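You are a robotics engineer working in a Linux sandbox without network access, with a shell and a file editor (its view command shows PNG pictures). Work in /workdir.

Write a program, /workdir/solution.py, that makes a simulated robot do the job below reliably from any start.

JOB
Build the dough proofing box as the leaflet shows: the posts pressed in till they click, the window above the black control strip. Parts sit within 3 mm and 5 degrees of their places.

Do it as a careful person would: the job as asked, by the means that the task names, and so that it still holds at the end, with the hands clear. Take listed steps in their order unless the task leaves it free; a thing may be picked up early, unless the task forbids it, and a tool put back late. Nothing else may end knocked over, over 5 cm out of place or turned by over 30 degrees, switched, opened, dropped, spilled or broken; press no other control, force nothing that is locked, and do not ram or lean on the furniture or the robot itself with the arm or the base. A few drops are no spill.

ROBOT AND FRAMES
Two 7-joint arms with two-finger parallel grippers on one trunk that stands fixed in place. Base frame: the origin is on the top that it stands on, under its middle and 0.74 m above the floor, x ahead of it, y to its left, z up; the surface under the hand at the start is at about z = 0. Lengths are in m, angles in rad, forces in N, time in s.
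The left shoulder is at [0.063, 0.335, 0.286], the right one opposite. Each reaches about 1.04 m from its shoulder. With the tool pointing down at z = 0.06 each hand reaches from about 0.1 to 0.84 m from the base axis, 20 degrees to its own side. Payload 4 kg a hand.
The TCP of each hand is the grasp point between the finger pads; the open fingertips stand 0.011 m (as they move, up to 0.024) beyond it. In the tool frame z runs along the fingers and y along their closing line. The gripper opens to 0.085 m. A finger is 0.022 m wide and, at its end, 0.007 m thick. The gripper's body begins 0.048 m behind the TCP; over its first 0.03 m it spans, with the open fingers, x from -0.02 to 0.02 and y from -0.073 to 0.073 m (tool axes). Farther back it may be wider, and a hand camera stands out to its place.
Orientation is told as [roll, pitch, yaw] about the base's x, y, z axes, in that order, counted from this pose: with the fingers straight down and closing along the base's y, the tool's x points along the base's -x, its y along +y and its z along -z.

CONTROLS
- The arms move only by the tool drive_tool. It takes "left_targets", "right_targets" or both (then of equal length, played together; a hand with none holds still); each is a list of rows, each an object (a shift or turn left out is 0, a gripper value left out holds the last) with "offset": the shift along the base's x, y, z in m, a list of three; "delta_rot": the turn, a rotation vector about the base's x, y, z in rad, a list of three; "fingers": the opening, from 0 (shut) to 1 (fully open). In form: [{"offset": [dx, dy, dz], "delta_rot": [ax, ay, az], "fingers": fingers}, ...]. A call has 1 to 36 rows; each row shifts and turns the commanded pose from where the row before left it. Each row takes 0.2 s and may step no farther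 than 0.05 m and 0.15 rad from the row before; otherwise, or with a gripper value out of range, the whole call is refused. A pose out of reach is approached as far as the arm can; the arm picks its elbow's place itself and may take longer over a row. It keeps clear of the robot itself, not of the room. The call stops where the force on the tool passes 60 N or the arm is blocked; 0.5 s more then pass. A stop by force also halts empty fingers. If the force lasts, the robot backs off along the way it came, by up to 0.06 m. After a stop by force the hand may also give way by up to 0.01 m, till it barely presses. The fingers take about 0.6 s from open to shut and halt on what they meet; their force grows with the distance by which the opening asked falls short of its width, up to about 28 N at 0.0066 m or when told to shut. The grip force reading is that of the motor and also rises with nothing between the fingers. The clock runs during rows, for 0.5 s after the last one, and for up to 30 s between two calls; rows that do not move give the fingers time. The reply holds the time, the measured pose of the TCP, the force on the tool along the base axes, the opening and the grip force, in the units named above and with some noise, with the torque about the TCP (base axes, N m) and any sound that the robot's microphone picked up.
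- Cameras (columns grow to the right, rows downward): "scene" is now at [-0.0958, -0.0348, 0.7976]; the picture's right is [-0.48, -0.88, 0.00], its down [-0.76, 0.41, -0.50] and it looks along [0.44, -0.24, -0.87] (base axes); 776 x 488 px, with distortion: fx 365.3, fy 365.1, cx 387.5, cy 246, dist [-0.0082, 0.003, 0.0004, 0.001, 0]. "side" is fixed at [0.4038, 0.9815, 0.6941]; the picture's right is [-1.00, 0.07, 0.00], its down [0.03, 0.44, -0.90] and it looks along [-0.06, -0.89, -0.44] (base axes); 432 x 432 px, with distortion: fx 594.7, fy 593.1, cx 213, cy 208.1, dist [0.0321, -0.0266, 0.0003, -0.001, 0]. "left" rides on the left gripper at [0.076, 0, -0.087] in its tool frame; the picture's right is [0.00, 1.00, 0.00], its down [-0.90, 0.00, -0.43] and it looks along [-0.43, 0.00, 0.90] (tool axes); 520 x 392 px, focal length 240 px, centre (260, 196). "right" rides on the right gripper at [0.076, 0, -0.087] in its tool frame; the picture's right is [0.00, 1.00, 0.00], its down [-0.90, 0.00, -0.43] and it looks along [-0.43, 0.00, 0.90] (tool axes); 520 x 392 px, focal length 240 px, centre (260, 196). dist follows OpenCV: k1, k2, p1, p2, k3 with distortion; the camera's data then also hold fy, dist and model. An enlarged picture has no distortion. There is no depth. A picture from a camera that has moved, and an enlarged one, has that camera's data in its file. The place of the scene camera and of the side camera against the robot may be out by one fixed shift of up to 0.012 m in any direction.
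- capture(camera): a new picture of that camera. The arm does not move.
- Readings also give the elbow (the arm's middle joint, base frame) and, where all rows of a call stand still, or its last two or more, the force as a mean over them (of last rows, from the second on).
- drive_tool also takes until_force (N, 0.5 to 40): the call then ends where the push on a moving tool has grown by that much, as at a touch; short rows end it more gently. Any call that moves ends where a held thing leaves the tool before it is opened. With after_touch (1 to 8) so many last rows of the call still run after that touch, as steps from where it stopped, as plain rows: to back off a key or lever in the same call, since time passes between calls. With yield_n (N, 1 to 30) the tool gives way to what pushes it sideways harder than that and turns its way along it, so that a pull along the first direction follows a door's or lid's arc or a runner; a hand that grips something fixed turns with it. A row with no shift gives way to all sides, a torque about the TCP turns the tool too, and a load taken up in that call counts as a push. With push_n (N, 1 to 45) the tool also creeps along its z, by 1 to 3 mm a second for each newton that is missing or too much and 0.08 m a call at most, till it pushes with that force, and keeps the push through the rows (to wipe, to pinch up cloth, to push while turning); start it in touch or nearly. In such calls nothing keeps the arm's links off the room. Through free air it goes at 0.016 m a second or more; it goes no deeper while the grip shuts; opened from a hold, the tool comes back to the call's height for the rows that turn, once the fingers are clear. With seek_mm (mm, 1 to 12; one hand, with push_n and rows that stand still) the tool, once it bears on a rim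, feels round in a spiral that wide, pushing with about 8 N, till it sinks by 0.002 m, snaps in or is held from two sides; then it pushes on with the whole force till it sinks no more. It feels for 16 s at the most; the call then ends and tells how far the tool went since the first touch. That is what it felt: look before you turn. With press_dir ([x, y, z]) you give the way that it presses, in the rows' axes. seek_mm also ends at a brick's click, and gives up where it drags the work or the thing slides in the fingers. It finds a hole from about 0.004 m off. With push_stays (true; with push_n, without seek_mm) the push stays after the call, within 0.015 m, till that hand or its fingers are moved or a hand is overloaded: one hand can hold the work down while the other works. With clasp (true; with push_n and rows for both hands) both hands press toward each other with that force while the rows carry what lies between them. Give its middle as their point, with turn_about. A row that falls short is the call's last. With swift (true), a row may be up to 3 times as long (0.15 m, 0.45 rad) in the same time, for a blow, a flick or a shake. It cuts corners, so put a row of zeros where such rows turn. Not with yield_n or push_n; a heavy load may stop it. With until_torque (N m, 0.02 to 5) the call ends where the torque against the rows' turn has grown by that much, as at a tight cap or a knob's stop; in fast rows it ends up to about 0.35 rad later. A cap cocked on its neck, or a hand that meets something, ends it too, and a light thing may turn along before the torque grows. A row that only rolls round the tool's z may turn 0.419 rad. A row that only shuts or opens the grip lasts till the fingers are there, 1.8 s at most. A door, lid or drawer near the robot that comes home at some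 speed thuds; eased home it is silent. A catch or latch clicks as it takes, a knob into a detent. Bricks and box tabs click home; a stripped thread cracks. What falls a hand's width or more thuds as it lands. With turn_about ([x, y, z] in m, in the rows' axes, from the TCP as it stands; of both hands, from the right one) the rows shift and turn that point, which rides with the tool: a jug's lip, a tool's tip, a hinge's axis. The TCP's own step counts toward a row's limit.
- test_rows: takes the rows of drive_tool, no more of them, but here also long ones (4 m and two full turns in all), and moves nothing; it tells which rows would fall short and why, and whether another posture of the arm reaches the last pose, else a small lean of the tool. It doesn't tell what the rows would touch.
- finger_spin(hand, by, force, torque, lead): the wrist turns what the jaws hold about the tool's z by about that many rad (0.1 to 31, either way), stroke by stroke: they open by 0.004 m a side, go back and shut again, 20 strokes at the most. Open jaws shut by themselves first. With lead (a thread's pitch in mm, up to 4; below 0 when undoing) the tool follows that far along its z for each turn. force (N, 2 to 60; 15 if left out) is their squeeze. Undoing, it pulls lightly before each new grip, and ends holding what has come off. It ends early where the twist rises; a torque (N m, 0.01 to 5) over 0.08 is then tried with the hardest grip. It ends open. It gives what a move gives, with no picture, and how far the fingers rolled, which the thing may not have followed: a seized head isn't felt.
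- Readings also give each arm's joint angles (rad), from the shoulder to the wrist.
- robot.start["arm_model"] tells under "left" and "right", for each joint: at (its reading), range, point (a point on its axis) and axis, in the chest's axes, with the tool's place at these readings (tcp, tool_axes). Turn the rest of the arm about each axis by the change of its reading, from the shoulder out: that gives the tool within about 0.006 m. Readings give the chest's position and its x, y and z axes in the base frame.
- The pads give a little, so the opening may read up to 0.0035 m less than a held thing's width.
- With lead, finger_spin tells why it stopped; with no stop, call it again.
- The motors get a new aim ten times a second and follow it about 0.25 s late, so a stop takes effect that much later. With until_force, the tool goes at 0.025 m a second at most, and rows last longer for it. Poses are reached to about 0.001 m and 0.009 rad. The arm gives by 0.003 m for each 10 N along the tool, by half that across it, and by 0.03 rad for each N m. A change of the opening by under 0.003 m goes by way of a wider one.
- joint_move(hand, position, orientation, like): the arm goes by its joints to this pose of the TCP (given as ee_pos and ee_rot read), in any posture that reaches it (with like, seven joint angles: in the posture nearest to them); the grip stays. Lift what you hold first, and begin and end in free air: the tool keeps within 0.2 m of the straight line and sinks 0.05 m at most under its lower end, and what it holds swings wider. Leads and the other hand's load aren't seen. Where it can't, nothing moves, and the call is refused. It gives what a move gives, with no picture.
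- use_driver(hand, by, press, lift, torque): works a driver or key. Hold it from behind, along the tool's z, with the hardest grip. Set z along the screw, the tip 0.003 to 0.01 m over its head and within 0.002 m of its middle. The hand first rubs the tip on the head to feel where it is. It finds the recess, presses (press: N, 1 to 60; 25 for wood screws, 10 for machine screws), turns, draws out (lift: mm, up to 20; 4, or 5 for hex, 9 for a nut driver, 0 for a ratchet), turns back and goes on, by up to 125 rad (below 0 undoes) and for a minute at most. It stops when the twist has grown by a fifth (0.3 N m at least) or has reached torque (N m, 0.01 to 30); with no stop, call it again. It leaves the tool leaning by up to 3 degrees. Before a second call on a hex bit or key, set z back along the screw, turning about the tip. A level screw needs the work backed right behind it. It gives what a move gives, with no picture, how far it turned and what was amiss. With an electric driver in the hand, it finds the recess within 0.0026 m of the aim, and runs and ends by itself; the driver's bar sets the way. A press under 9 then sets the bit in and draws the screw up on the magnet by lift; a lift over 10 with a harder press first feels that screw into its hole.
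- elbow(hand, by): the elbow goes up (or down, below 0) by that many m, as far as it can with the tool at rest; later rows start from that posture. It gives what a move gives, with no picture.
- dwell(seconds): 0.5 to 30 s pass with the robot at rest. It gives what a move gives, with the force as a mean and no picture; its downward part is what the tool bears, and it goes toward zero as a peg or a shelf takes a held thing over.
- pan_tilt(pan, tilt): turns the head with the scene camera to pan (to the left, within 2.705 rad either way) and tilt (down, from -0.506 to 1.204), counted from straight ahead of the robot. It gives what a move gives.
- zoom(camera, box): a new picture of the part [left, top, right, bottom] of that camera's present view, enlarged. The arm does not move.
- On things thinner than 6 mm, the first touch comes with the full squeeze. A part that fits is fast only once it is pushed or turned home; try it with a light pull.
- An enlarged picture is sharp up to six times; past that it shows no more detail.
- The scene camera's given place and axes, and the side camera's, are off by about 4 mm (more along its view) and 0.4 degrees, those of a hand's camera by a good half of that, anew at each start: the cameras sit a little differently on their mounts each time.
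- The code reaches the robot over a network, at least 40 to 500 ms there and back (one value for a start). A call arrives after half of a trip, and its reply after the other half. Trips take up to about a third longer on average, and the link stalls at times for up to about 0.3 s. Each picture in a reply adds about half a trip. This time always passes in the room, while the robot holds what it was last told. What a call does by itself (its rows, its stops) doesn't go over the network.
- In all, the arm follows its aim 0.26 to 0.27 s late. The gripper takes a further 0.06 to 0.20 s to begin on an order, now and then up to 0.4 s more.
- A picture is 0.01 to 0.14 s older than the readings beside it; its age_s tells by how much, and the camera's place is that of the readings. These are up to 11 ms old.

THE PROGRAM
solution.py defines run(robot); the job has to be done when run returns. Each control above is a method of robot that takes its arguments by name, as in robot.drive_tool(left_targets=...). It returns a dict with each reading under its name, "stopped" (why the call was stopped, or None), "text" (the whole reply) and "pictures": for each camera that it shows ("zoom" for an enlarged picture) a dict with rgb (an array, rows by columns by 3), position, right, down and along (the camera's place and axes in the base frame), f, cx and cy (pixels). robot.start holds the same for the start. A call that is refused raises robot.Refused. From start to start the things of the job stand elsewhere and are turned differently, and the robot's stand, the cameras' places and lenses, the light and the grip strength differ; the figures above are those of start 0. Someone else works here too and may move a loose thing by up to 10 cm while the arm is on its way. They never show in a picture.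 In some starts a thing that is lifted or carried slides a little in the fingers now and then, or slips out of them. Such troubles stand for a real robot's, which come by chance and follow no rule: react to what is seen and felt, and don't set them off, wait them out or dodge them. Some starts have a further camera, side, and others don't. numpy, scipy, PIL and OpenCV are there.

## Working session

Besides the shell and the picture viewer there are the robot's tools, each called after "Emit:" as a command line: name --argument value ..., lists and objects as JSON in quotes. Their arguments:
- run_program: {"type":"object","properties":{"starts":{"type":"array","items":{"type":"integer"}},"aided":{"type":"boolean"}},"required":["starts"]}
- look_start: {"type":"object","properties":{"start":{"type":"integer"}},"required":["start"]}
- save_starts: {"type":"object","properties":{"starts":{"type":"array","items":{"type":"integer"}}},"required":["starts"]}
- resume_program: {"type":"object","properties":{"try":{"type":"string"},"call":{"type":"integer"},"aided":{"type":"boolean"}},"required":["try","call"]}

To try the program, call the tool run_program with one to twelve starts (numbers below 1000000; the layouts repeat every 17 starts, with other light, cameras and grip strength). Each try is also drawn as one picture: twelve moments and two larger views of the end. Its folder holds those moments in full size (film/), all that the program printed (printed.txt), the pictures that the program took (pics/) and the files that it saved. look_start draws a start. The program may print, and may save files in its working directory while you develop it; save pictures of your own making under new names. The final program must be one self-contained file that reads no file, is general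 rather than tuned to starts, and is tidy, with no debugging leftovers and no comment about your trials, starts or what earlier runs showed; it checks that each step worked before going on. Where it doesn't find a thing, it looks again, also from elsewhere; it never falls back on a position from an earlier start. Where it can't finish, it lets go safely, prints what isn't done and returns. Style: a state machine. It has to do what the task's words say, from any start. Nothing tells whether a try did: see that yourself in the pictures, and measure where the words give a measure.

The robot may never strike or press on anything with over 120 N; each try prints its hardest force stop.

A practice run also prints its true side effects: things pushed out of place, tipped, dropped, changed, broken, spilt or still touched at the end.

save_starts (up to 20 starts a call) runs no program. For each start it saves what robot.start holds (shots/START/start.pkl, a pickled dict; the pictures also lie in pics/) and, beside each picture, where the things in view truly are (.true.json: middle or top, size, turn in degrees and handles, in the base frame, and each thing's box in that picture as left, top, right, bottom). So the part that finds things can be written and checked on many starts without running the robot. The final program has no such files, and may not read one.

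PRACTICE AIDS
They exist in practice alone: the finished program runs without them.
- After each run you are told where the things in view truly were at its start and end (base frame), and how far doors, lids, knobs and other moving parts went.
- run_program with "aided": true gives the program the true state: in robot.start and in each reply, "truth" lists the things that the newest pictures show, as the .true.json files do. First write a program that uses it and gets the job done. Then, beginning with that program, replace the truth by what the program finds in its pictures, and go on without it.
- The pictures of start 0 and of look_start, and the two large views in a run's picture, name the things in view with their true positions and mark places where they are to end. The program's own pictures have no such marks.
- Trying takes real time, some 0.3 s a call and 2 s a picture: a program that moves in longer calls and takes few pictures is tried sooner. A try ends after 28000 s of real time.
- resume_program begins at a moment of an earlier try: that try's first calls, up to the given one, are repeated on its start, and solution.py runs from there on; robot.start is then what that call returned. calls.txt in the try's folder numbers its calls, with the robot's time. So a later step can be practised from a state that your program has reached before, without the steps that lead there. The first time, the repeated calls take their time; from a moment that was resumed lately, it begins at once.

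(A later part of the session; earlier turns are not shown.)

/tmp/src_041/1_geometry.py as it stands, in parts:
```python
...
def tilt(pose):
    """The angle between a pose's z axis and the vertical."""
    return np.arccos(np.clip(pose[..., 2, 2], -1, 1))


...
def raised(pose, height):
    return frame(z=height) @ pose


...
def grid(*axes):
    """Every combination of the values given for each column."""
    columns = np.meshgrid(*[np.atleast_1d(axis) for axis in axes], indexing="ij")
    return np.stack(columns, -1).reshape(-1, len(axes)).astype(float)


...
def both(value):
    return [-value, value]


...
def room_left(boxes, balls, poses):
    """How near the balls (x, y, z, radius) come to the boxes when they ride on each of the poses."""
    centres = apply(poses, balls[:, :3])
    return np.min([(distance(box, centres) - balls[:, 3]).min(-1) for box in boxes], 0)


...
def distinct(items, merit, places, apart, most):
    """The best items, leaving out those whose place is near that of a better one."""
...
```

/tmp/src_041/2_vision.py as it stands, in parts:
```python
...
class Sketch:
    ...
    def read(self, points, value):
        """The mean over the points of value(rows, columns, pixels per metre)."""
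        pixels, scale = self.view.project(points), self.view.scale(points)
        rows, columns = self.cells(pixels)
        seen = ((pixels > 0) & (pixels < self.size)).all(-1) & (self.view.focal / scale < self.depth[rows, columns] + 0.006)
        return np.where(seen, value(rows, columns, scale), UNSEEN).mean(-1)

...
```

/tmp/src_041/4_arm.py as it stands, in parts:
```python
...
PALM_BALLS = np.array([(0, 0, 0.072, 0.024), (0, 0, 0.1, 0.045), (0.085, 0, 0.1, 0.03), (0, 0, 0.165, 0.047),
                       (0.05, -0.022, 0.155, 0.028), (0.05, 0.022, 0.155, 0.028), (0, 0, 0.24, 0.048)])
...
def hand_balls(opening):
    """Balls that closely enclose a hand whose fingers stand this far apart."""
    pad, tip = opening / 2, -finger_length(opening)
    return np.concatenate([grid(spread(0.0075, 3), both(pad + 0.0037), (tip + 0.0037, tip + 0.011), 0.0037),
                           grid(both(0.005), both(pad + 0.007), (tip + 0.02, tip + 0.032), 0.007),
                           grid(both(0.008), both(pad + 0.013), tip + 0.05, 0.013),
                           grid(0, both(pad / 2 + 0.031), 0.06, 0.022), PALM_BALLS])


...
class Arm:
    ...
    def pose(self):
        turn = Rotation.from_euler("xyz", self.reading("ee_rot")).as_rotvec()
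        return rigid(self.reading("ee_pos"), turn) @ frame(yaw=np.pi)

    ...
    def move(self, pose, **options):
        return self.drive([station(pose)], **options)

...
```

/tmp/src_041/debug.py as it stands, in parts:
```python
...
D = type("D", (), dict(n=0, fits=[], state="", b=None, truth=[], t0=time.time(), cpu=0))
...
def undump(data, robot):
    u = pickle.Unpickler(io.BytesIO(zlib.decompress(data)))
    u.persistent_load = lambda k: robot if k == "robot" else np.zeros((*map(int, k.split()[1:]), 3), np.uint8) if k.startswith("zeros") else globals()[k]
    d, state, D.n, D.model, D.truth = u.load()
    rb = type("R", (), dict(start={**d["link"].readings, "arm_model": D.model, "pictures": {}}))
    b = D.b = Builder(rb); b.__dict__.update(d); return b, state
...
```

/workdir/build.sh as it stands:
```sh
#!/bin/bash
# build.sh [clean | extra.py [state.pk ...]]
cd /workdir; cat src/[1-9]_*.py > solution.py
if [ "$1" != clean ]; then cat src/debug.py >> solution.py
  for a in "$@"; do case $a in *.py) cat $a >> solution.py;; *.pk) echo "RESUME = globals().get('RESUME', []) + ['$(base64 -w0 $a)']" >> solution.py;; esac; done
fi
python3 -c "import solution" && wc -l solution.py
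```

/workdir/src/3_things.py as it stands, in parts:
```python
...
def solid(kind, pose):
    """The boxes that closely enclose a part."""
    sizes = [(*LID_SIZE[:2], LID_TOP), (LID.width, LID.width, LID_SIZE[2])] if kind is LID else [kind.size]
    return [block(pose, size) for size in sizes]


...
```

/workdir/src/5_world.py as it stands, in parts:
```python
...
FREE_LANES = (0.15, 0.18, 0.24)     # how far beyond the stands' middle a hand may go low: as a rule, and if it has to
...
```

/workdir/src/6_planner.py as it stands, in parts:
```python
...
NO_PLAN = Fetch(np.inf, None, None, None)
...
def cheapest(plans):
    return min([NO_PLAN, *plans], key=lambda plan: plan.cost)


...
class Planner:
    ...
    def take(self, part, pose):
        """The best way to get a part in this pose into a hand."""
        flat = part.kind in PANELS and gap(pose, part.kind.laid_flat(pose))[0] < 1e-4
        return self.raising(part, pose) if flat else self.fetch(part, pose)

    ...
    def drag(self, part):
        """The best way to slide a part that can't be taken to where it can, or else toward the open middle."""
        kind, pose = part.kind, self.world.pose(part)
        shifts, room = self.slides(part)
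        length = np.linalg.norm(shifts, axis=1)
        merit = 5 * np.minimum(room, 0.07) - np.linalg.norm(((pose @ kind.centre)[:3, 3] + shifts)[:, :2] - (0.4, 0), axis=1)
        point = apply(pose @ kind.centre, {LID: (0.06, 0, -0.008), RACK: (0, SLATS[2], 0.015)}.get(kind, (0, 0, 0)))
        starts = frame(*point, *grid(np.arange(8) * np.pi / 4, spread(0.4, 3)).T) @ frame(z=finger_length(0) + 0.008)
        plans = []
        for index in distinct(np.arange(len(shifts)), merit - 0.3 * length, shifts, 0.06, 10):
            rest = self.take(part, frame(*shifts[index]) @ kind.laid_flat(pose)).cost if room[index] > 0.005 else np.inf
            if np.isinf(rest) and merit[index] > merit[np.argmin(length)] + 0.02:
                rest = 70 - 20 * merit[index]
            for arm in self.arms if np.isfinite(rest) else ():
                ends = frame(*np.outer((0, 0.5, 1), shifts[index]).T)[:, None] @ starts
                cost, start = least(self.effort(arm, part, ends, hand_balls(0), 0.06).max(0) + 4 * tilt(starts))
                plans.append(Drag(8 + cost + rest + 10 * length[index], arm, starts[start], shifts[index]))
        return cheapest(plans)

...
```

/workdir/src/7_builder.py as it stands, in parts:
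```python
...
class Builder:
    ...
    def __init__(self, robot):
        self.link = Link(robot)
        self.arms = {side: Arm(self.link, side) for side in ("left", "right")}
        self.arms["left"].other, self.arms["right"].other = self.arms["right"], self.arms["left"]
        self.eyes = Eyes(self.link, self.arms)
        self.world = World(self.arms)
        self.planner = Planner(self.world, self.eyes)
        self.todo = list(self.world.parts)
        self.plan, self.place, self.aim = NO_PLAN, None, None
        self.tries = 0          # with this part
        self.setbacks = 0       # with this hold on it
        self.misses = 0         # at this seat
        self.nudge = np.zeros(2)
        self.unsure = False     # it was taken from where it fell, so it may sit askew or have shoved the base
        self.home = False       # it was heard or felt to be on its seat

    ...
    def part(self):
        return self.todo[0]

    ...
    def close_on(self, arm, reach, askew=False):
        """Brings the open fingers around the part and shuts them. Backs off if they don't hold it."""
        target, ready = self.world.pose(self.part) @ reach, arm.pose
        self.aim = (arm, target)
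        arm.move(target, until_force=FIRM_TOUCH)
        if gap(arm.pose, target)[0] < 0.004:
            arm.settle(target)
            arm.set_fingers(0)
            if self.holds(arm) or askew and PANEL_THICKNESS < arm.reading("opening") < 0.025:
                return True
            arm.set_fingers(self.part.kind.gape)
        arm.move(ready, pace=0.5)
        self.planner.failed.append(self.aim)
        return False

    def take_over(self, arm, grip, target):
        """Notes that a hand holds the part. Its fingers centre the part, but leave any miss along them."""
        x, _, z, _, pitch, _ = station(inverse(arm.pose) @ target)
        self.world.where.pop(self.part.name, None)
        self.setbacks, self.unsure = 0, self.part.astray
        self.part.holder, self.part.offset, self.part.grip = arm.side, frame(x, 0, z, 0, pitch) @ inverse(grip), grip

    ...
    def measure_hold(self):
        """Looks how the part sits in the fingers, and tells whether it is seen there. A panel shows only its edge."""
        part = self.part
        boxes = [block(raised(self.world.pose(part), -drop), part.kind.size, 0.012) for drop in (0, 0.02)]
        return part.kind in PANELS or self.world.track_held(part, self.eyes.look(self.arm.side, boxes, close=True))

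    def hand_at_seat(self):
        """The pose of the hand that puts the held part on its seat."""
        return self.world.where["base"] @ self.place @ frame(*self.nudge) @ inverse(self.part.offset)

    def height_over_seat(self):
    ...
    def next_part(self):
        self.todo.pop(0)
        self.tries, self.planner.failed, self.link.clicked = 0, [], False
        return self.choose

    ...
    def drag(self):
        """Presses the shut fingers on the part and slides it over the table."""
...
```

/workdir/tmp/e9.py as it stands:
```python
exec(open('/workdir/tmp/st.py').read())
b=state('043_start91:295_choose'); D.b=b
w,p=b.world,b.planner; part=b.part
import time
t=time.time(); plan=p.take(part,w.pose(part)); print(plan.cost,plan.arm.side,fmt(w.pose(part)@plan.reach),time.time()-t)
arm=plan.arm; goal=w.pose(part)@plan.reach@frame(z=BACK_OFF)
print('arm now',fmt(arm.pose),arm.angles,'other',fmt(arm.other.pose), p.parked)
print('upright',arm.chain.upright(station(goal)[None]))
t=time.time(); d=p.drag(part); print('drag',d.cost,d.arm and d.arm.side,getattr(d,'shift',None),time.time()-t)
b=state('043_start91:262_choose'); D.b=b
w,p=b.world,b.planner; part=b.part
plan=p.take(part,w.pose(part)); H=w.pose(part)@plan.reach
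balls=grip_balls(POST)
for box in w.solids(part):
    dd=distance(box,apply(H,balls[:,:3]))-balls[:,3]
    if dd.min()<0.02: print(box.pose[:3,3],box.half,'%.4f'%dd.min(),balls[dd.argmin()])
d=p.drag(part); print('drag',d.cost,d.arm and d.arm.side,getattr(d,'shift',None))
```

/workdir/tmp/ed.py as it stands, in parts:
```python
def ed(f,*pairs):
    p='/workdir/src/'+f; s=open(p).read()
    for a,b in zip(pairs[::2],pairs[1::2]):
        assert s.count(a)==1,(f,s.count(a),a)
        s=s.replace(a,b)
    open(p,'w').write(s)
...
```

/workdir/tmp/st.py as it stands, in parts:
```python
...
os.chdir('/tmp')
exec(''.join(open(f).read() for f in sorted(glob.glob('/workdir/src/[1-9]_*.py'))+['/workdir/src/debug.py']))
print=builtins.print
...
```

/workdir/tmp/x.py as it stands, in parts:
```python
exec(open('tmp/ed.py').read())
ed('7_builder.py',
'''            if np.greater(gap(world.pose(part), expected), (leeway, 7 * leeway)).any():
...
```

```bash
cd /workdir && cp -r src /tmp/src_043 && python3 - <<'E'
exec(open('tmp/ed.py').read())
ed('4_arm.py', """                           grid(0, both(pad / 2 + 0.031), 0.06, 0.022), PALM_BALLS])""",
"""                           grid(0, both(pad / 2 + 0.031), 0.06, 0.022),
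                           grid(0, both(pad / 6 + 0.051), pad / 2 + 0.07, 0.013), PALM_BALLS])""")
ed('6_planner.py', """        plans = []
        for index in distinct(np.arange(len(shifts)), merit - 0.3 * length, shifts, 0.06, 10):""",
"""        screened = room_left(solid(kind, pose), hand_balls(0), raised(starts, 0.03)) < 0.003
        awkward, plans = np.where(screened, np.inf, 4 * tilt(starts)), []
        for index in distinct(np.arange(len(shifts)), merit - 0.3 * length, shifts, 0.06, 10):""",
"""hand_balls(0), 0.06).max(0) + 4 * tilt(starts))""", """hand_balls(0), 0.06).max(0) + awkward)""")
ed('7_builder.py', """        self.setbacks = 0       # with this hold on it
""", """        self.fumbles = 0        # at taking it from where it fell
        self.setbacks = 0       # with this hold on it
""",
"""        self.setbacks, self.unsure = 0, self.part.astray""", """        self.fumbles, self.setbacks, self.unsure = 0, 0, self.part.astray""",
"""        \"\"\"Picks the way to get the next part into a hand.\"\"\"""", """        \"\"\"Picks the way to get the next part into a hand. One that is hard to take where it lies is slid away first.\"\"\"""",
"""        part = self.part
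        for free_lane in FREE_LANES:
            self.world.free_lane = free_lane
            self.plan = self.planner.take(part, self.world.pose(part))
            if self.plan.cost > 30 and part.holder == part.name:
                self.plan = cheapest([self.plan, self.planner.drag(part)])
            if self.plan is not NO_PLAN:
""", """        part, doubt = self.part, 10 * self.fumbles
        self.fumbles += part.astray
        for free_lane in FREE_LANES:
            self.world.free_lane = free_lane
            plan = self.planner.take(part, self.world.pose(part))
            self.plan = cheapest([plan._replace(cost=plan.cost + doubt)])
            if self.plan.cost > 30 and part.holder == part.name:
                self.plan = cheapest([self.plan, self.planner.drag(part)])
            if self.plan is not NO_PLAN:
""",
"""        self.tries, self.planner.failed, self.link.clicked = 0, [], False""", """        self.tries, self.fumbles, self.planner.failed, self.link.clicked = 0, 0, [], False""",
"""        self.planner.failed.append(self.aim)
        arm.move(raised(arm.pose, 0.05))
""", """        self.fumbles = 0
        self.planner.failed.append(self.aim)
        arm.move(raised(arm.pose, 0.05))
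""")
E
python3 tmp/e9.py; ls tmp/*.py | tr '\n' ' '; sed -n 1,40p tmp/rest.py
```

```text
10.140429577465174 left (0.3138 -0.1281 0.0299 y-8.6 p44.2) 0.47693777084350586
arm now (0.1519 0.6588 0.3582 y74.4 p0.6) [-1.335  0.079 -0.033  1.613  0.     1.461  0.003] other (0.1780 -0.1780 0.2632 y-22.1 p-0.4) {'left'}
upright [[ 0.7749  1.3282  0.      0.551  -0.4447  1.8972 -0.629 ]]
drag 17.54048953382385 left [-0.075  0.     0.   ] 6.671026945114136
[0.2339 0.0002 0.017 ] [0.1121 0.0871 0.017 ] 0.0033 [0.008  0.033  0.0289 0.013 ]
[ 0.3286 -0.0702  0.0815] [0.0098 0.0098 0.0675] 0.0045 [0.    0.041 0.06  0.022]
drag 17.54047197603137 left [-0.075  0.     0.   ]
tmp/ba.py tmp/common.py tmp/d13.py tmp/dim.py tmp/dls.py tmp/e1.py tmp/e2.py tmp/e3.py tmp/e4.py tmp/e5.py tmp/e6.py tmp/e7.py tmp/e8.py tmp/e9.py tmp/ed.py tmp/es.py tmp/ev.py tmp/fake.py tmp/holds.py tmp/hp.py tmp/hp2.py tmp/inj.py tmp/inj2.py tmp/inj3.py tmp/inj4.py tmp/kin.py tmp/lay.py tmp/lib.py tmp/lint.py tmp/loc.py tmp/mm.py tmp/mont.py tmp/mp.py tmp/one.py tmp/pk.py tmp/plot.py tmp/pm.py tmp/rect.py tmp/rest.py tmp/show.py tmp/st.py tmp/t.py tmp/t1.py tmp/tb.py tmp/tl.py tmp/top.py tmp/tp.py tmp/tsurvey.py tmp/v.py tmp/vis.py tmp/x.py tmp/x1.py tmp/x2.py tmp/xc.py """random rest poses of dropped panels"""
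exec(open('/workdir/tmp/lib.py').read())
exec(open('/workdir/tmp/plot.py').read())
from scipy.optimize import linprog
import re
def layouts():
    L={}
    for f in sorted(glob.glob('/workdir/runs/0[123]*/v*_pan_approach*')): L[int(re.search(r'start(\d+)',f)[1])%17]=f
    return L
def setup(f,name):
    s=load(f); b,w=s.b,s.w
    for part in w.parts:
        if part.name==name: break
        w.where.pop(part.name,None); part.offset=w.free_seats(part)[0]; part.holder='base'
    b.todo=w.parts[w.parts.index(part):]; P=b.planner; b.eyes.calibrated={'left','right'}
    for a in b.arms.values(): P.at_rest[a.side]=[padded(x,0.017) for x in a.body_at(P.parking(a))]
    return b
def drop(b,rng):
    w,part=b.world,b.part; kind=part.kind; A,B=w.pose(part)[:2,3],w.where['base'][:2,3]
    boxes=w.solids(part); hard=w.room()+[a.links()[0] for a in b.arms.values()]+[w.unknown()]
    uv=grid(spread(kind.size[0]/2,int(kind.size[0]/0.004)),spread(PANEL_HEIGHT/2,29),0)
    for _ in range(500):
        xy=A+(B-A)*rng.uniform(-0.1,0.9)+rng.normal(0,0.07,2); flat=frame(*xy,0,rng.uniform(-np.pi,np.pi)); pose=flat
        for it in range(3):
            pts=apply(pose,uv)*[1,1,0]; h=np.zeros(len(pts))
            for B_ in boxes: h=np.maximum(h,np.where(distance(B_,pts+[0,0,B_.pose[2,3]])<=0,B_.pose[2,3]+B_.half[2],0))
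            r=linprog([1,0,0],A_ub=-np.column_stack([np.ones(len(uv)),uv[:,:2]]),b_ub=-h,bounds=[(None,None)]*3); c,a,b_=r.x
            if np.hypot(a,b_)>0.75: break
            ex=np.array([np.sqrt(1-a*a),0,a]); ey=np.array([-a*b_/ex[0],0,b_]); ey[1]=np.sqrt(1-ey@ey); M=np.eye(4); M[:3,:3]=np.column_stack([ex,ey,np.cross(ex,ey)]); M[2,3]=c+0.002; pose=flat@M
        else:
            pose=pose@frame(roll=np.pi/2)@inverse(kind.centre); bd=beads(solid(kind,np.eye(4)),0.006); bd[:,3]=0
            if c<0.05 and room_left(boxes,bd,pose[None])[0]>-0.001 and room_left(hard,bd,pose[None])[0]>0.001 and w.on_table(apply(pose,kind.centre[:3,3])): return pose
if __name__=='__main__' and sys.argv[1:2]==['make']:
    rng=np.random.default_rng(0); out=[]; L=layouts(); print(sorted(L))
    for k,f in sorted(L.items()):
        for name in ('back panel','side panel 1','side panel 2','window'):
            b=setup(f,name)
            for _ in range(3): out.append((k,f,name,drop(b,rng)))
    pickle.dump(out,open('/workdir/tmp/rests.pk','wb')); print(len(out), np.histogram([(p@frame(z=0.057))[2,3] for *_,p in out],[0,0.003,0.01,0.02,0.03,0.04,0.06])[0])
def case(i):
```

```bash
cd /workdir && python3 - <<'E'
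exec(open('tmp/ed.py').read())
ed('4_arm.py', """                           grid(0, both(pad / 2 + 0.031), 0.06, 0.022),
""", """                           grid(both(0.005), both(pad + 0.024), tip + 0.058, 0.008),
                           grid(0, both(pad / 2 + 0.031), 0.06, 0.022),
""")
E
python3 tmp/e9.py; sed -n 40,80p tmp/rest.py
```

```text
12.42401263127705 left (0.3138 -0.1281 0.0299 y-8.6 p44.2) 0.699526309967041
arm now (0.1519 0.6588 0.3582 y74.4 p0.6) [-1.335  0.079 -0.033  1.613  0.     1.461  0.003] other (0.1780 -0.1780 0.2632 y-22.1 p-0.4) {'left'}
upright [[ 0.7749  1.3282  0.      0.551  -0.4447  1.8972 -0.629 ]]
drag 17.54048953382385 left [-0.075  0.     0.   ] 7.885255813598633
[0.2339 0.0002 0.017 ] [0.1121 0.0871 0.017 ] 0.0033 [0.008  0.033  0.0289 0.013 ]
[ 0.3286 -0.0702  0.0815] [0.0098 0.0098 0.0675] 0.0006 [-0.005   0.044   0.0369  0.008 ]
drag 17.54047197603137 left [-0.075  0.     0.   ]
def case(i):
    k,f,name,pose=pickle.load(open('/workdir/tmp/rests.pk','rb'))[i]; b=setup(f,name); b.world.set_loose(b.part,pose); return b
```

```bash
cd /workdir && nproc && cat > tmp/e10.py <<'E'
import sys,glob,os,re
src=sys.argv[1]
os.chdir('/tmp')
exec(''.join(open(f).read() for f in sorted(glob.glob(src+'/[1-9]_*.py'))+['/workdir/src/debug.py']))
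print=builtins.print
from multiprocessing import Pool
def one(f):
    try:
        b,s=undump(open(f,'rb').read(),None)
    except Exception as e: return None
    D.b=b
    if not b.todo or not b.part.astray: return None
    w,p=b.world,b.planner
    plan=p.take(b.part,w.pose(b.part))
    r='%s %s %s %.1f'%(f[14:-10],b.part.name.replace(' ',''),type(plan).__name__,plan.cost)
    if plan.cost>30: r+=' drag %.1f'%p.drag(b.part).cost
    return r
fs=sorted(glob.glob('/workdir/runs/04[0123]*/s*_choose.pk'))
with Pool(4) as P:
    for r in P.imap(one,fs):
        if r: print(r)
E
export OMP_NUM_THREADS=1 OPENBLAS_NUM_THREADS=1; timeout 280 python3 tmp/e10.py /tmp/src_043 > tmp/o1.txt; timeout 280 python3 tmp/e10.py /workdir/src > tmp/o2.txt; wc -l tmp/o1.txt tmp/o2.txt; diff tmp/o1.txt tmp/o2.txt
```

```text
2
0 tmp/o1.txt
0 tmp/o2.txt
0 totalmultiprocessing.pool.RemoteTraceback: 
"""
Traceback (most recent call last):
  File "/workdir/tmp/e10.py", line 14, in one
    plan=p.take(b.part,w.pose(b.part))
  File "<string>", line 1772, in take
  File "<string>", line 1739, in fetch
  File "<string>", line 1728, in picks
  File "<string>", line 1654, in effort
  File "<string>", line 1310, in unknown
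AttributeError: 'World' object has no attribute 'free_lane'
"""

The above exception was the direct cause of the following exception:

Traceback (most recent call last):
  File "/workdir/tmp/e10.py", line 20, in <module>
    for r in P.imap(one,fs):
             ~~~~~~^^^^^^^^
AttributeError: 'World' object has no attribute 'free_lane'
multiprocessing.pool.RemoteTraceback: 
"""
Traceback (most recent call last):
  File "/workdir/tmp/e10.py", line 14, in one
    plan=p.take(b.part,w.pose(b.part))
  File "<string>", line 1774, in take
  File "<string>", line 1741, in fetch
  File "<string>", line 1730, in picks
  File "<string>", line 1656, in effort
  File "<string>", line 1312, in unknown
AttributeError: 'World' object has no attribute 'free_lane'
"""

The above exception was the direct cause of the following exception:

Traceback (most recent call last):
  File "/workdir/tmp/e10.py", line 20, in <module>
    for r in P.imap(one,fs):
             ~~~~~~^^^^^^^^
AttributeError: 'World' object has no attribute 'free_lane'
```

```bash
cd /workdir && sed -i 's/    w,p=b.world,b.planner/    w,p=b.world,b.planner; w.free_lane=0.15/; s/Pool(4)/Pool(2)/' tmp/e10.py; export OMP_NUM_THREADS=1 OPENBLAS_NUM_THREADS=1; timeout 280 python3 -u tmp/e10.py /tmp/src_043 > tmp/o1.txt 2>tmp/err1; timeout 280 python3 -u tmp/e10.py /workdir/src > tmp/o2.txt 2>tmp/err2; tail -n 3 tmp/err1 tmp/err2; wc -l tmp/o1.txt tmp/o2.txt; paste tmp/o1.txt tmp/o2.txt | awk -F'\t' '$1!=$2 {split($2,a," "); print $1, "->", a[3],a[4],a[5],a[6]}'
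```

```text
==> tmp/err1 <==

==> tmp/err2 <==
  54 tmp/o1.txt
  54 tmp/o2.txt
 108 total
041_start97/s337 backpanel Scoop 33.0 drag 55.0 -> Scoop 40.2 drag 55.0
043_start91/s262 post4 Fetch 9.1 -> Fetch 11.5  
043_start91/s295 post4 Fetch 10.1 -> Fetch 12.4  
043_start91/s333 post4 Fetch 11.6 -> Fetch 13.9  
043_start91/s371 post4 Fetch 13.0 -> Fetch 15.2  
043_start91/s409 post4 Fetch 13.1 -> Fetch 15.0  
043_start91/s442 post4 Fetch 14.5 -> Fetch 16.1  
043_start91/s482 post4 Fetch 14.8 -> Fetch 16.9  
043_start91/s517 post4 Fetch 15.9 -> Fetch 18.2  
043_start91/s553 post4 Fetch 17.3 -> Fetch 19.7  
043_start91/s589 post4 Fetch 18.1 -> Fetch 20.4  
043_start92/s146 post1 Fetch 17.6 -> Fetch 21.4  
043_start95/s328 sidepanel1 Scoop 18.4 -> Scoop 25.7  
```

```bash
cd /workdir && ./build.sh tmp/inj4.py
```

```text
2643 solution.py
```

Emit:
run_program --starts '[91,102,103,104,105,106,107,109,115,118]' --aided true

```text
start 91: the program ran to its end; ended at 992 s after 448 calls; force stops 0; side effects: none; picture: runs/044_start91/film.png
truly, at the start (base frame, m): proofer base middle [0.233, 0.0, 0.02], turned 180.0 degrees; water pan middle [0.271, -0.477, 0.008], turned -63.0 degrees; slatted rack middle [0.441, -0.384, 0.015], turned 85.0 degrees; proofer lid middle [0.253, -0.29, 0.019], turned -92.0 degrees; clear window panel middle [0.199, 0.279, 0.065], turned -51.0 degrees; short side panel middle [0.232, 0.305, 0.065], turned -51.0 degrees; short side panel middle [0.265, 0.332, 0.065], turned -51.0 degrees; long back panel middle [0.297, 0.358, 0.065], turned -51.0 degrees; corner post middle [0.431, 0.371, 0.076], turned -92.0 degrees; corner post middle [0.429, 0.316, 0.076], turned -92.0 degrees; corner post middle [0.427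, 0.261, 0.076], turned -92.0 degrees; corner post middle [0.424, 0.206, 0.076], turned -92.0 degrees; crank knob middle [0.419, 0.5, 0.021], turned 90.0 degrees; post stand middle [0.428, 0.288, 0.013], turned -92.0 degrees; spindle middle [0.429, 0.595, 0.085], turned -90.0 degrees; leaflet middle [0.593, -0.045, 0.133], turned -90.0 degrees
truly, at the end (base frame, m): proofer base middle [0.233, 0.0, 0.02], turned 179.0 degrees; water pan middle [0.233, 0.0, 0.042], turned 0.0 degrees; slatted rack middle [0.233, 0.001, 0.049], turned 179.0 degrees; proofer lid middle [0.232, 0.0, 0.16], turned 0.0 degrees; clear window panel middle [0.233, 0.07, 0.091], turned -1.0 degrees; short side panel middle [0.137, 0.001, 0.091], turned -91.0 degrees; short side panel middle [0.328, 0.0, 0.091], turned -91.0 degrees; long back panel middle [0.232, -0.07, 0.091], turned 0.0 degrees; corner post middle [0.137, -0.069, 0.082], turned -1.0 degrees; corner post middle [0.139, 0.071, 0.082], turned 180.0 degrees; corner post middle [0.327, -0.071, 0.082], turned -90.0 degrees; corner post middle [0.329, 0.069, 0.082], turned -91.0 degrees; cone burr middle [0.219, 0.68, 0.012], turned -90.0 degrees; ring burr middle [0.229, 0.59, 0.01], turned -90.0 degrees; feed worm middle [0.229, 0.51, 0.016], turned -90.0 degrees; bearing bush middle [0.309, 0.735, 0.016], turned -90.0 degrees
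Trouble: the left arm has no clear way
Trouble: the rack has left the fingers
Trouble: the post 4 has left the fingers
The proofing box is built.

start 102: the program ran to its end; ended at 679 s after 313 calls; force stops 0; side effects: none; picture: runs/044_start102/film.png
truly, at the start (base frame, m): proofer base middle [0.264, -0.251, 0.02], turned 158.0 degrees; water pan middle [0.336, -0.731, 0.008], turned -141.0 degrees; slatted rack middle [0.5, -0.672, 0.015], turned 120.0 degrees; proofer lid middle [0.206, -0.542, 0.019], turned 170.0 degrees; clear window panel middle [0.209, 0.02, 0.065], turned -108.0 degrees; short side panel middle [0.249, 0.007, 0.065], turned -108.0 degrees; short side panel middle [0.289, -0.007, 0.065], turned -108.0 degrees; long back panel middle [0.329, -0.02, 0.065], turned -108.0 degrees; corner post middle [0.461, 0.189, 0.076], turned -103.0 degrees; corner post middle [0.448, 0.135, 0.076], turned -103.0 degrees; corner post middle [0.436, 0.082, 0.076], turned -103.0 degrees; corner post middle [0.423, 0.028, 0.076], turned -103.0 degrees; leaflet middle [0.607, -0.252, 0.133], turned -95.0 degrees; post stand middle [0.442, 0.108, 0.013], turned -103.0 degrees; panel stand middle [0.269, 0.0, 0.015], turned -108.0 degrees
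truly, at the end (base frame, m): proofer base middle [0.264, -0.251, 0.02], turned 158.0 degrees; water pan middle [0.263, -0.25, 0.042], turned 158.0 degrees; slatted rack middle [0.263, -0.25, 0.049], turned 158.0 degrees; proofer lid middle [0.206, -0.543, 0.019], turned 170.0 degrees; clear window panel middle [0.209, 0.02, 0.065], turned -108.0 degrees; short side panel middle [0.249, 0.007, 0.065], turned -108.0 degrees; short side panel middle [0.289, -0.007, 0.065], turned -108.0 degrees; long back panel middle [0.216, -0.43, 0.011], turned 9.0 degrees; corner post middle [0.149, -0.28, 0.082], turned 67.0 degrees; corner post middle [0.202, -0.15, 0.082], turned -112.0 degrees; corner post middle [0.378, -0.222, 0.082], turned 68.0 degrees; corner post middle [0.325, -0.352, 0.082], turned 157.0 degrees; grind spacer middle [0.269, 0.505, 0.005], turned -90.0 degrees; cone burr middle [0.269, 0.43, 0.012], turned -90.0 degrees; bearing bush middle [0.359, 0.485, 0.016], turned -90.0 degrees
Trouble: the post 2 has left the fingers
Trouble: the back panel has left the fingers
Trouble: no arm can take the back panel to its seat
Not done: back panel, side panel 1, side panel 2, window, lid

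start 103: the program ran to its end; ended at 1120 s after 571 calls; force stops 0; side effects: none; picture: runs/044_start103/film.png
truly, at the start (base frame, m): proofer base middle [0.314, -0.047, 0.02], turned 127.0 degrees; water pan middle [0.312, -0.541, 0.008], turned -102.0 degrees; slatted rack middle [0.553, -0.348, 0.015], turned -136.0 degrees; proofer lid middle [0.27, -0.321, 0.019], turned 7.0 degrees; clear window panel middle [0.205, 0.246, 0.065], turned -90.0 degrees; short side panel middle [0.247, 0.246, 0.065], turned -90.0 degrees; short side panel middle [0.289, 0.245, 0.065], turned -90.0 degrees; long back panel middle [0.331, 0.245, 0.065], turned -90.0 degrees; corner post middle [0.428, 0.319, 0.076], turned -75.0 degrees; corner post middle [0.442, 0.266, 0.076], turned -75.0 degrees; corner post middle [0.457, 0.213, 0.076], turned -75.0 degrees; corner post middle [0.471, 0.16, 0.076], turned -75.0 degrees; post stand middle [0.449, 0.24, 0.013], turned -75.0 degrees; leaflet middle [0.644, -0.008, 0.133], turned -92.0 degrees; panel stand middle [0.268, 0.246, 0.015], turned -90.0 degrees; crank knob middle [0.469, 0.45, 0.021], turned 90.0 degrees
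truly, at the end (base frame, m): proofer base middle [0.314, -0.047, 0.02], turned 127.0 degrees; water pan middle [0.314, -0.048, 0.042], turned -53.0 degrees; slatted rack middle [0.315, -0.047, 0.049], turned -53.0 degrees; proofer lid middle [0.316, -0.047, 0.16], turned 127.0 degrees; clear window panel middle [0.371, -0.006, 0.091], turned 127.0 degrees; short side panel middle [0.258, 0.029, 0.091], turned -143.0 degrees; short side panel middle [0.371, -0.124, 0.091], turned -143.0 degrees; long back panel middle [0.258, -0.089, 0.091], turned 127.0 degrees; corner post middle [0.201, -0.013, 0.082], turned -144.0 degrees; corner post middle [0.315, -0.165, 0.082], turned -53.0 degrees; corner post middle [0.313, 0.071, 0.082], turned -53.0 degrees; corner post middle [0.427, -0.081, 0.082], turned -143.0 degrees; cone burr middle [0.269, 0.63, 0.012], turned -90.0 degrees; ring burr middle [0.279, 0.54, 0.01], turned -90.0 degrees; bearing bush middle [0.359, 0.685, 0.016], turned -90.0 degrees; thumb nut middle [0.369, 0.61, 0.009], turned 90.0 degrees
Trouble: the post 4 has left the fingers
Trouble: the back panel has left the fingers
Trouble: the window may have turned in the fingers
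The proofing box is built.

start 104: the program ran to its end; ended at 814 s after 447 calls; force stops 0; side effects: none; picture: runs/044_start104/film.png
truly, at the start (base frame, m): proofer base middle [0.276, 0.222, 0.02], turned -179.0 degrees; water pan middle [0.3, -0.319, 0.008], turned -3.0 degrees; slatted rack middle [0.459, -0.149, 0.015], turned -171.0 degrees; proofer lid middle [0.216, -0.081, 0.019], turned -137.0 degrees; clear window panel middle [0.275, 0.416, 0.065], turned -81.0 degrees; short side panel middle [0.316, 0.422, 0.065], turned -81.0 degrees; short side panel middle [0.358, 0.428, 0.065], turned -81.0 degrees; long back panel middle [0.4, 0.434, 0.065], turned -81.0 degrees; corner post middle [0.495, 0.488, 0.076], turned -89.0 degrees; corner post middle [0.497, 0.433, 0.076], turned -89.0 degrees; corner post middle [0.498, 0.378, 0.076], turned -89.0 degrees; corner post middle [0.499, 0.323, 0.076], turned -89.0 degrees; leaflet middle [0.649, 0.149, 0.133], turned -91.0 degrees; post stand middle [0.497, 0.405, 0.013], turned -89.0 degrees; panel stand middle [0.337, 0.425, 0.015], turned -81.0 degrees; crank knob middle [0.469, 0.65, 0.021], turned 90.0 degrees
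truly, at the end (base frame, m): proofer base middle [0.275, 0.222, 0.02], turned -179.0 degrees; water pan middle [0.276, 0.222, 0.042], turned 2.0 degrees; slatted rack middle [0.276, 0.223, 0.049], turned -179.0 degrees; proofer lid middle [0.276, 0.221, 0.16], turned -179.0 degrees; clear window panel middle [0.273, 0.291, 0.091], turned -179.0 degrees; short side panel middle [0.18, 0.22, 0.091], turned 91.0 degrees; short side panel middle [0.371, 0.224, 0.091], turned 91.0 degrees; long back panel middle [0.276, 0.152, 0.091], turned -179.0 degrees; corner post middle [0.179, 0.29, 0.082], turned 2.0 degrees; corner post middle [0.182, 0.15, 0.082], turned 91.0 degrees; corner post middle [0.372, 0.154, 0.082], turned -179.0 degrees; corner post middle [0.369, 0.294, 0.082], turned 1.0 degrees; feed worm middle [0.279, 0.66, 0.016], turned -90.0 degrees; spindle cap middle [0.369, 0.67, 0.009], turned 90.0 degrees; thumb nut middle [0.369, 0.74, 0.009], turned 90.0 degrees; spindle middle [0.479, 0.745, 0.085], turned -90.0 degrees
Trouble: the post 2 has left the fingers
Trouble: the side panel 2 has left the fingers
The proofing box is built.

start 105: the program ran to its end; ended at 977 s after 528 calls; force stops 0; side effects: none; picture: runs/044_start105/film.png
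truly, at the start (base frame, m): proofer base middle [0.313, 0.024, 0.02], turned 8.0 degrees; water pan middle [0.317, -0.481, 0.008], turned 78.0 degrees; slatted rack middle [0.568, -0.347, 0.015], turned 171.0 degrees; proofer lid middle [0.29, -0.262, 0.019], turned 33.0 degrees; clear window panel middle [0.277, 0.265, 0.065], turned -73.0 degrees; short side panel middle [0.317, 0.277, 0.065], turned -73.0 degrees; short side panel middle [0.358, 0.289, 0.065], turned -73.0 degrees; long back panel middle [0.398, 0.301, 0.065], turned -73.0 degrees; corner post middle [0.491, 0.387, 0.076], turned -92.0 degrees; corner post middle [0.489, 0.332, 0.076], turned -92.0 degrees; corner post middle [0.488, 0.277, 0.076], turned -92.0 degrees; corner post middle [0.486, 0.222, 0.076], turned -92.0 degrees; spindle middle [0.479, 0.545, 0.085], turned -90.0 degrees; crank knob middle [0.469, 0.45, 0.021], turned 90.0 degrees; leaflet middle [0.628, -0.034, 0.133], turned -92.0 degrees; post stand middle [0.488, 0.305, 0.013], turned -92.0 degrees
truly, at the end (base frame, m): proofer base middle [0.313, 0.024, 0.02], turned 8.0 degrees; water pan middle [0.313, 0.024, 0.042], turned -172.0 degrees; slatted rack middle [0.313, 0.025, 0.049], turned -172.0 degrees; proofer lid middle [0.312, 0.026, 0.16], turned 8.0 degrees; clear window panel middle [0.322, -0.045, 0.091], turned -172.0 degrees; short side panel middle [0.406, 0.037, 0.091], turned -82.0 degrees; short side panel middle [0.218, 0.011, 0.091], turned -82.0 degrees; long back panel middle [0.302, 0.093, 0.091], turned 8.0 degrees; corner post middle [0.397, 0.107, 0.082], turned -171.0 degrees; corner post middle [0.417, -0.031, 0.082], turned 98.0 degrees; corner post middle [0.209, 0.08, 0.082],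 turned 8.0 degrees; corner post middle [0.229, -0.059, 0.082], turned -81.0 degrees; cone burr middle [0.269, 0.63, 0.012], turned -90.0 degrees; grind spacer middle [0.269, 0.705, 0.005], turned -90.0 degrees; ring burr middle [0.279, 0.54, 0.01], turned -90.0 degrees; bearing bush middle [0.359, 0.685, 0.016], turned -90.0 degrees
Trouble: the pan has left the fingers
Trouble: the post 2 has left the fingers
The proofing box is built.

start 106: the program ran to its end; ended at 2319 s after 1219 calls; force stops 0; side effects: none; picture: runs/044_start106/film.png
truly, at the start (base frame, m): proofer base middle [0.279, -0.353, 0.02], turned -113.0 degrees; water pan middle [0.314, -0.913, 0.008], turned -104.0 degrees; slatted rack middle [0.374, -0.648, 0.015], turned -157.0 degrees; proofer lid middle [0.09, -0.632, 0.019], turned -18.0 degrees; clear window panel middle [0.11, -0.113, 0.065], turned -82.0 degrees; short side panel middle [0.152, -0.107, 0.065], turned -82.0 degrees; short side panel middle [0.193, -0.101, 0.065], turned -82.0 degrees; long back panel middle [0.235, -0.096, 0.065], turned -82.0 degrees; corner post middle [0.341, 0.036, 0.076], turned -81.0 degrees; corner post middle [0.35, -0.018, 0.076], turned -81.0 degrees; corner post middle [0.358, -0.073, 0.076], turned -81.0 degrees; corner post middle [0.366, -0.127, 0.076], turned -81.0 degrees; post stand middle [0.354, -0.045, 0.013], turned -81.0 degrees; crank knob middle [0.419, 0.1, 0.021], turned 90.0 degrees; leaflet middle [0.567, -0.32, 0.133], turned -81.0 degrees; spindle middle [0.429, 0.195, 0.085], turned -90.0 degrees
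truly, at the end (base frame, m): proofer base middle [0.279, -0.353, 0.02], turned -114.0 degrees; water pan middle [0.278, -0.352, 0.042], turned -114.0 degrees; slatted rack middle [0.278, -0.351, 0.049], turned -114.0 degrees; proofer lid middle [0.38, -0.612, 0.019], turned -10.0 degrees; clear window panel middle [0.075, -0.075, 0.027], turned -121.0 degrees; short side panel middle [0.241, -0.439, 0.091], turned 156.0 degrees; short side panel middle [0.316, -0.265, 0.091], turned 156.0 degrees; long back panel middle [0.342, -0.381, 0.091], turned -114.0 degrees; corner post middle [0.177, -0.412, 0.082], turned -24.0 degrees; corner post middle [0.252, -0.237, 0.082], turned -113.0 degrees; corner post middle [0.305, -0.468, 0.082], turned 156.0 degrees; corner post middle [0.381, -0.293, 0.082], turned 156.0 degrees; feed worm middle [0.229, 0.11, 0.016], turned -90.0 degrees; ring burr middle [0.229, 0.19, 0.01], turned -90.0 degrees; cone burr middle [0.219, 0.28, 0.012], turned -90.0 degrees; spindle cap middle [0.319, 0.12, 0.009], turned 90.0 degrees
Trouble: the pan has left the fingers
Trouble: the post 1 has left the fingers
Trouble: the window has left the fingers
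Trouble: the left arm has no clear way
                ~^^^^^^^^^^^^^^^^^^^^
  File "solution.py", line 2596, in _
    if D.n - getattr(D, "first", 0) > globals().get("LIMIT", 1300): raise SystemError("call limit")
                                                                    ^^^^^^^^^^^^^^^^^^^^^^^^^^^^^^^
SystemError: call limit

start 107: the program ran to its end; ended at 867 s after 452 calls; force stops 0; side effects: none; picture: runs/044_start107/film.png
truly, at the start (base frame, m): proofer base middle [0.358, -0.016, 0.02], turned -118.0 degrees; water pan middle [0.37, -0.514, 0.008], turned -78.0 degrees; slatted rack middle [0.617, -0.328, 0.015], turned -155.0 degrees; proofer lid middle [0.334, -0.316, 0.019], turned 16.0 degrees; clear window panel middle [0.287, 0.286, 0.065], turned -90.0 degrees; short side panel middle [0.329, 0.285, 0.065], turned -90.0 degrees; short side panel middle [0.371, 0.285, 0.065], turned -90.0 degrees; long back panel middle [0.413, 0.285, 0.065], turned -90.0 degrees; corner post middle [0.491, 0.389, 0.076], turned -94.0 degrees; corner post middle [0.487, 0.334, 0.076], turned -94.0 degrees; corner post middle [0.483, 0.279, 0.076], turned -94.0 degrees; corner post middle [0.479, 0.225, 0.076], turned -94.0 degrees; post stand middle [0.485, 0.307, 0.013], turned -94.0 degrees; panel stand middle [0.35, 0.285, 0.015], turned -90.0 degrees; crank knob middle [0.469, 0.45, 0.021], turned 90.0 degrees; leaflet middle [0.642, -0.012, 0.133], turned -90.0 degrees
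truly, at the end (base frame, m): proofer base middle [0.323, 0.0, 0.02], turned -108.0 degrees; water pan middle [0.324, 0.0, 0.042], turned -109.0 degrees; slatted rack middle [0.325, 0.001, 0.049], turned 72.0 degrees; proofer lid middle [0.324, 0.001, 0.16], turned 72.0 degrees; clear window panel middle [0.257, 0.022, 0.091], turned -108.0 degrees; short side panel middle [0.294, -0.09, 0.091], turned -18.0 degrees; short side panel middle [0.353, 0.09, 0.091], turned -18.0 degrees; long back panel middle [0.39, -0.021, 0.091], turned 72.0 degrees; corner post middle [0.227, -0.068, 0.082], turned -109.0 degrees; corner post middle [0.36, -0.112, 0.082], turned 161.0 degrees; corner post middle [0.287, 0.112, 0.082], turned -18.0 degrees; corner post middle [0.42, 0.068, 0.082], turned -18.0 degrees; cone burr middle [0.269, 0.63, 0.012], turned -90.0 degrees; ring burr middle [0.279, 0.54, 0.01], turned -90.0 degrees; bearing bush middle [0.359, 0.685, 0.016], turned -90.0 degrees; thumb nut middle [0.369, 0.61, 0.009], turned 90.0 degrees
Trouble: the post 4 has left the fingers
Trouble: the back panel has left the fingers
The proofing box is built.

start 109: the program ran to its end; ended at 912 s after 483 calls; force stops 0; side effects: none; picture: runs/044_start109/film.png
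truly, at the start (base frame, m): proofer base middle [0.241, 0.046, 0.02], turned -27.0 degrees; water pan middle [0.272, -0.383, 0.008], turned 11.0 degrees; slatted rack middle [0.573, -0.339, 0.015], turned 168.0 degrees; proofer lid middle [0.248, -0.224, 0.019], turned 172.0 degrees; clear window panel middle [0.237, 0.337, 0.065], turned -121.0 degrees; short side panel middle [0.273, 0.315, 0.065], turned -121.0 degrees; short side panel middle [0.309, 0.294, 0.065], turned -121.0 degrees; long back panel middle [0.345, 0.272, 0.065], turned -121.0 degrees; corner post middle [0.519, 0.424, 0.076], turned -89.0 degrees; corner post middle [0.519, 0.369, 0.076], turned -89.0 degrees; corner post middle [0.52, 0.314, 0.076], turned -89.0 degrees; corner post middle [0.521, 0.259, 0.076], turned -89.0 degrees; leaflet middle [0.585, -0.012, 0.133], turned -82.0 degrees; spindle middle [0.479, 0.595, 0.085], turned -90.0 degrees; crank knob middle [0.469, 0.5, 0.021], turned 90.0 degrees; spindle stand middle [0.479, 0.595, 0.013], turned 90.0 degrees
truly, at the end (base frame, m): proofer base middle [0.24, 0.046, 0.02], turned -27.0 degrees; water pan middle [0.241, 0.047, 0.042], turned 153.0 degrees; slatted rack middle [0.24, 0.047, 0.049], turned -27.0 degrees; proofer lid middle [0.241, 0.046, 0.16], turned 153.0 degrees; clear window panel middle [0.208, -0.016, 0.091], turned -27.0 degrees; short side panel middle [0.324, 0.003, 0.091], turned 63.0 degrees; short side panel middle [0.155, 0.089, 0.091], turned 63.0 degrees; long back panel middle [0.271, 0.108, 0.091], turned 153.0 degrees; corner post middle [0.124, 0.027, 0.082], turned 153.0 degrees; corner post middle [0.187, 0.152, 0.082], turned 153.0 degrees; corner post middle [0.293, -0.059,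 0.082], turned -27.0 degrees; corner post middle [0.357, 0.066, 0.082], turned -27.0 degrees; cone burr middle [0.269, 0.68, 0.012], turned -90.0 degrees; ring burr middle [0.279, 0.59, 0.01], turned -90.0 degrees; feed worm middle [0.279, 0.51, 0.016], turned -90.0 degrees; bearing bush middle [0.359, 0.735, 0.016], turned -90.0 degrees
Trouble: the rack has left the fingers
Trouble: the post 2 has left the fingers
Trouble: the lid has left the fingers
The proofing box is built.

start 115: the program ran to its end; ended at 953 s after 436 calls; force stops 0; side effects: none; picture: runs/044_start115/film.png
truly, at the start (base frame, m): proofer base middle [0.41, -0.054, 0.02], turned 176.0 degrees; water pan middle [0.179, -0.542, 0.008], turned 115.0 degrees; slatted rack middle [0.567, -0.409, 0.015], turned -92.0 degrees; proofer lid middle [0.287, -0.32, 0.019], turned -164.0 degrees; clear window panel middle [0.192, 0.223, 0.065], turned -96.0 degrees; short side panel middle [0.234, 0.219, 0.065], turned -96.0 degrees; short side panel middle [0.276, 0.215, 0.065], turned -96.0 degrees; long back panel middle [0.317, 0.21, 0.065], turned -96.0 degrees; corner post middle [0.438, 0.324, 0.076], turned -95.0 degrees; corner post middle [0.433, 0.27, 0.076], turned -95.0 degrees; corner post middle [0.428, 0.215, 0.076], turned -95.0 degrees; corner post middle [0.423, 0.16, 0.076], turned -95.0 degrees; leaflet middle [0.647, -0.059, 0.133], turned -90.0 degrees; post stand middle [0.431, 0.242, 0.013], turned -95.0 degrees; panel stand middle [0.255, 0.217, 0.015], turned -96.0 degrees; crank knob middle [0.469, 0.45, 0.021], turned 90.0 degrees
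truly, at the end (base frame, m): proofer base middle [0.41, -0.053, 0.02], turned 176.0 degrees; slatted rack middle [0.41, -0.052, 0.049], turned -4.0 degrees; proofer lid middle [0.41, -0.053, 0.16], turned 176.0 degrees; clear window panel middle [0.413, 0.017, 0.091], turned 176.0 degrees; short side panel middle [0.505, -0.059, 0.091], turned -94.0 degrees; short side panel middle [0.316, -0.046, 0.091], turned -94.0 degrees; long back panel middle [0.405, -0.122, 0.091], turned -4.0 degrees; corner post middle [0.32, 0.023, 0.082], turned 86.0 degrees; corner post middle [0.5, -0.129, 0.082], turned -4.0 degrees; corner post middle [0.311, -0.117, 0.082], turned -94.0 degrees; corner post middle [0.509, 0.011, 0.082], turned -94.0 degrees; cone burr middle [0.269, 0.63, 0.012], turned -90.0 degrees; grind spacer middle [0.269, 0.705, 0.005], turned -90.0 degrees; ring burr middle [0.279, 0.54, 0.01], turned -90.0 degrees; bearing bush middle [0.359, 0.685, 0.016], turned -90.0 degrees; thumb nut middle [0.369, 0.61, 0.009], turned 90.0 degrees
Trouble: the rack has left the fingers
Trouble: the post 1 has left the fingers
The proofing box is built.

start 118: the program ran to its end; ended at 721 s after 378 calls; force stops 0; side effects: none; picture: runs/044_start118/film.png
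truly, at the start (base frame, m): proofer base middle [0.292, -0.201, 0.02], turned 106.0 degrees; water pan middle [0.462, -0.436, 0.008], turned -138.0 degrees; slatted rack middle [0.502, -0.622, 0.015], turned -124.0 degrees; proofer lid middle [0.231, -0.515, 0.019], turned 150.0 degrees; clear window panel middle [0.169, 0.063, 0.065], turned -88.0 degrees; short side panel middle [0.211, 0.064, 0.065], turned -88.0 degrees; short side panel middle [0.253, 0.066, 0.065], turned -88.0 degrees; long back panel middle [0.295, 0.067, 0.065], turned -88.0 degrees; corner post middle [0.42, 0.162, 0.076], turned -83.0 degrees; corner post middle [0.426, 0.108, 0.076], turned -83.0 degrees; corner post middle [0.432, 0.053, 0.076], turned -83.0 degrees; corner post middle [0.439, -0.002, 0.076], turned -83.0 degrees; leaflet middle [0.635, -0.143, 0.133], turned -95.0 degrees; post stand middle [0.429, 0.08, 0.013], turned -83.0 degrees; crank knob middle [0.469, 0.25, 0.021], turned 90.0 degrees; panel stand middle [0.232, 0.065, 0.015], turned -88.0 degrees
truly, at the end (base frame, m): proofer base middle [0.292, -0.201, 0.02], turned 106.0 degrees; water pan middle [0.293, -0.201, 0.042], turned -74.0 degrees; slatted rack middle [0.293, -0.2, 0.049], turned -75.0 degrees; proofer lid middle [0.231, -0.515, 0.019], turned 150.0 degrees; clear window panel middle [0.034, 0.138, 0.002], turned -168.0 degrees; short side panel middle [0.319, -0.293, 0.091], turned -164.0 degrees; short side panel middle [0.267, -0.109, 0.091], turned 16.0 degrees; long back panel middle [0.226, -0.22, 0.091], turned -74.0 degrees; corner post middle [0.251, -0.311, 0.082], turned -74.0 degrees; corner post middle [0.199, -0.128, 0.082], turned -74.0 degrees; corner post middle [0.334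, -0.09, 0.082], turned -164.0 degrees; corner post middle [0.386, -0.273, 0.082], turned -164.0 degrees; mill foot middle [0.349, 0.68, 0.075], turned -90.0 degrees; grind spacer middle [0.269, 0.505, 0.005], turned -90.0 degrees; cone burr middle [0.269, 0.43, 0.012], turned -90.0 degrees; bearing bush middle [0.359, 0.485, 0.016], turned -90.0 degrees
Trouble: the post 3 has left the fingers
Trouble: the window has left the fingers
Trouble: no arm can take the window to its seat
Not done: window, lid
```

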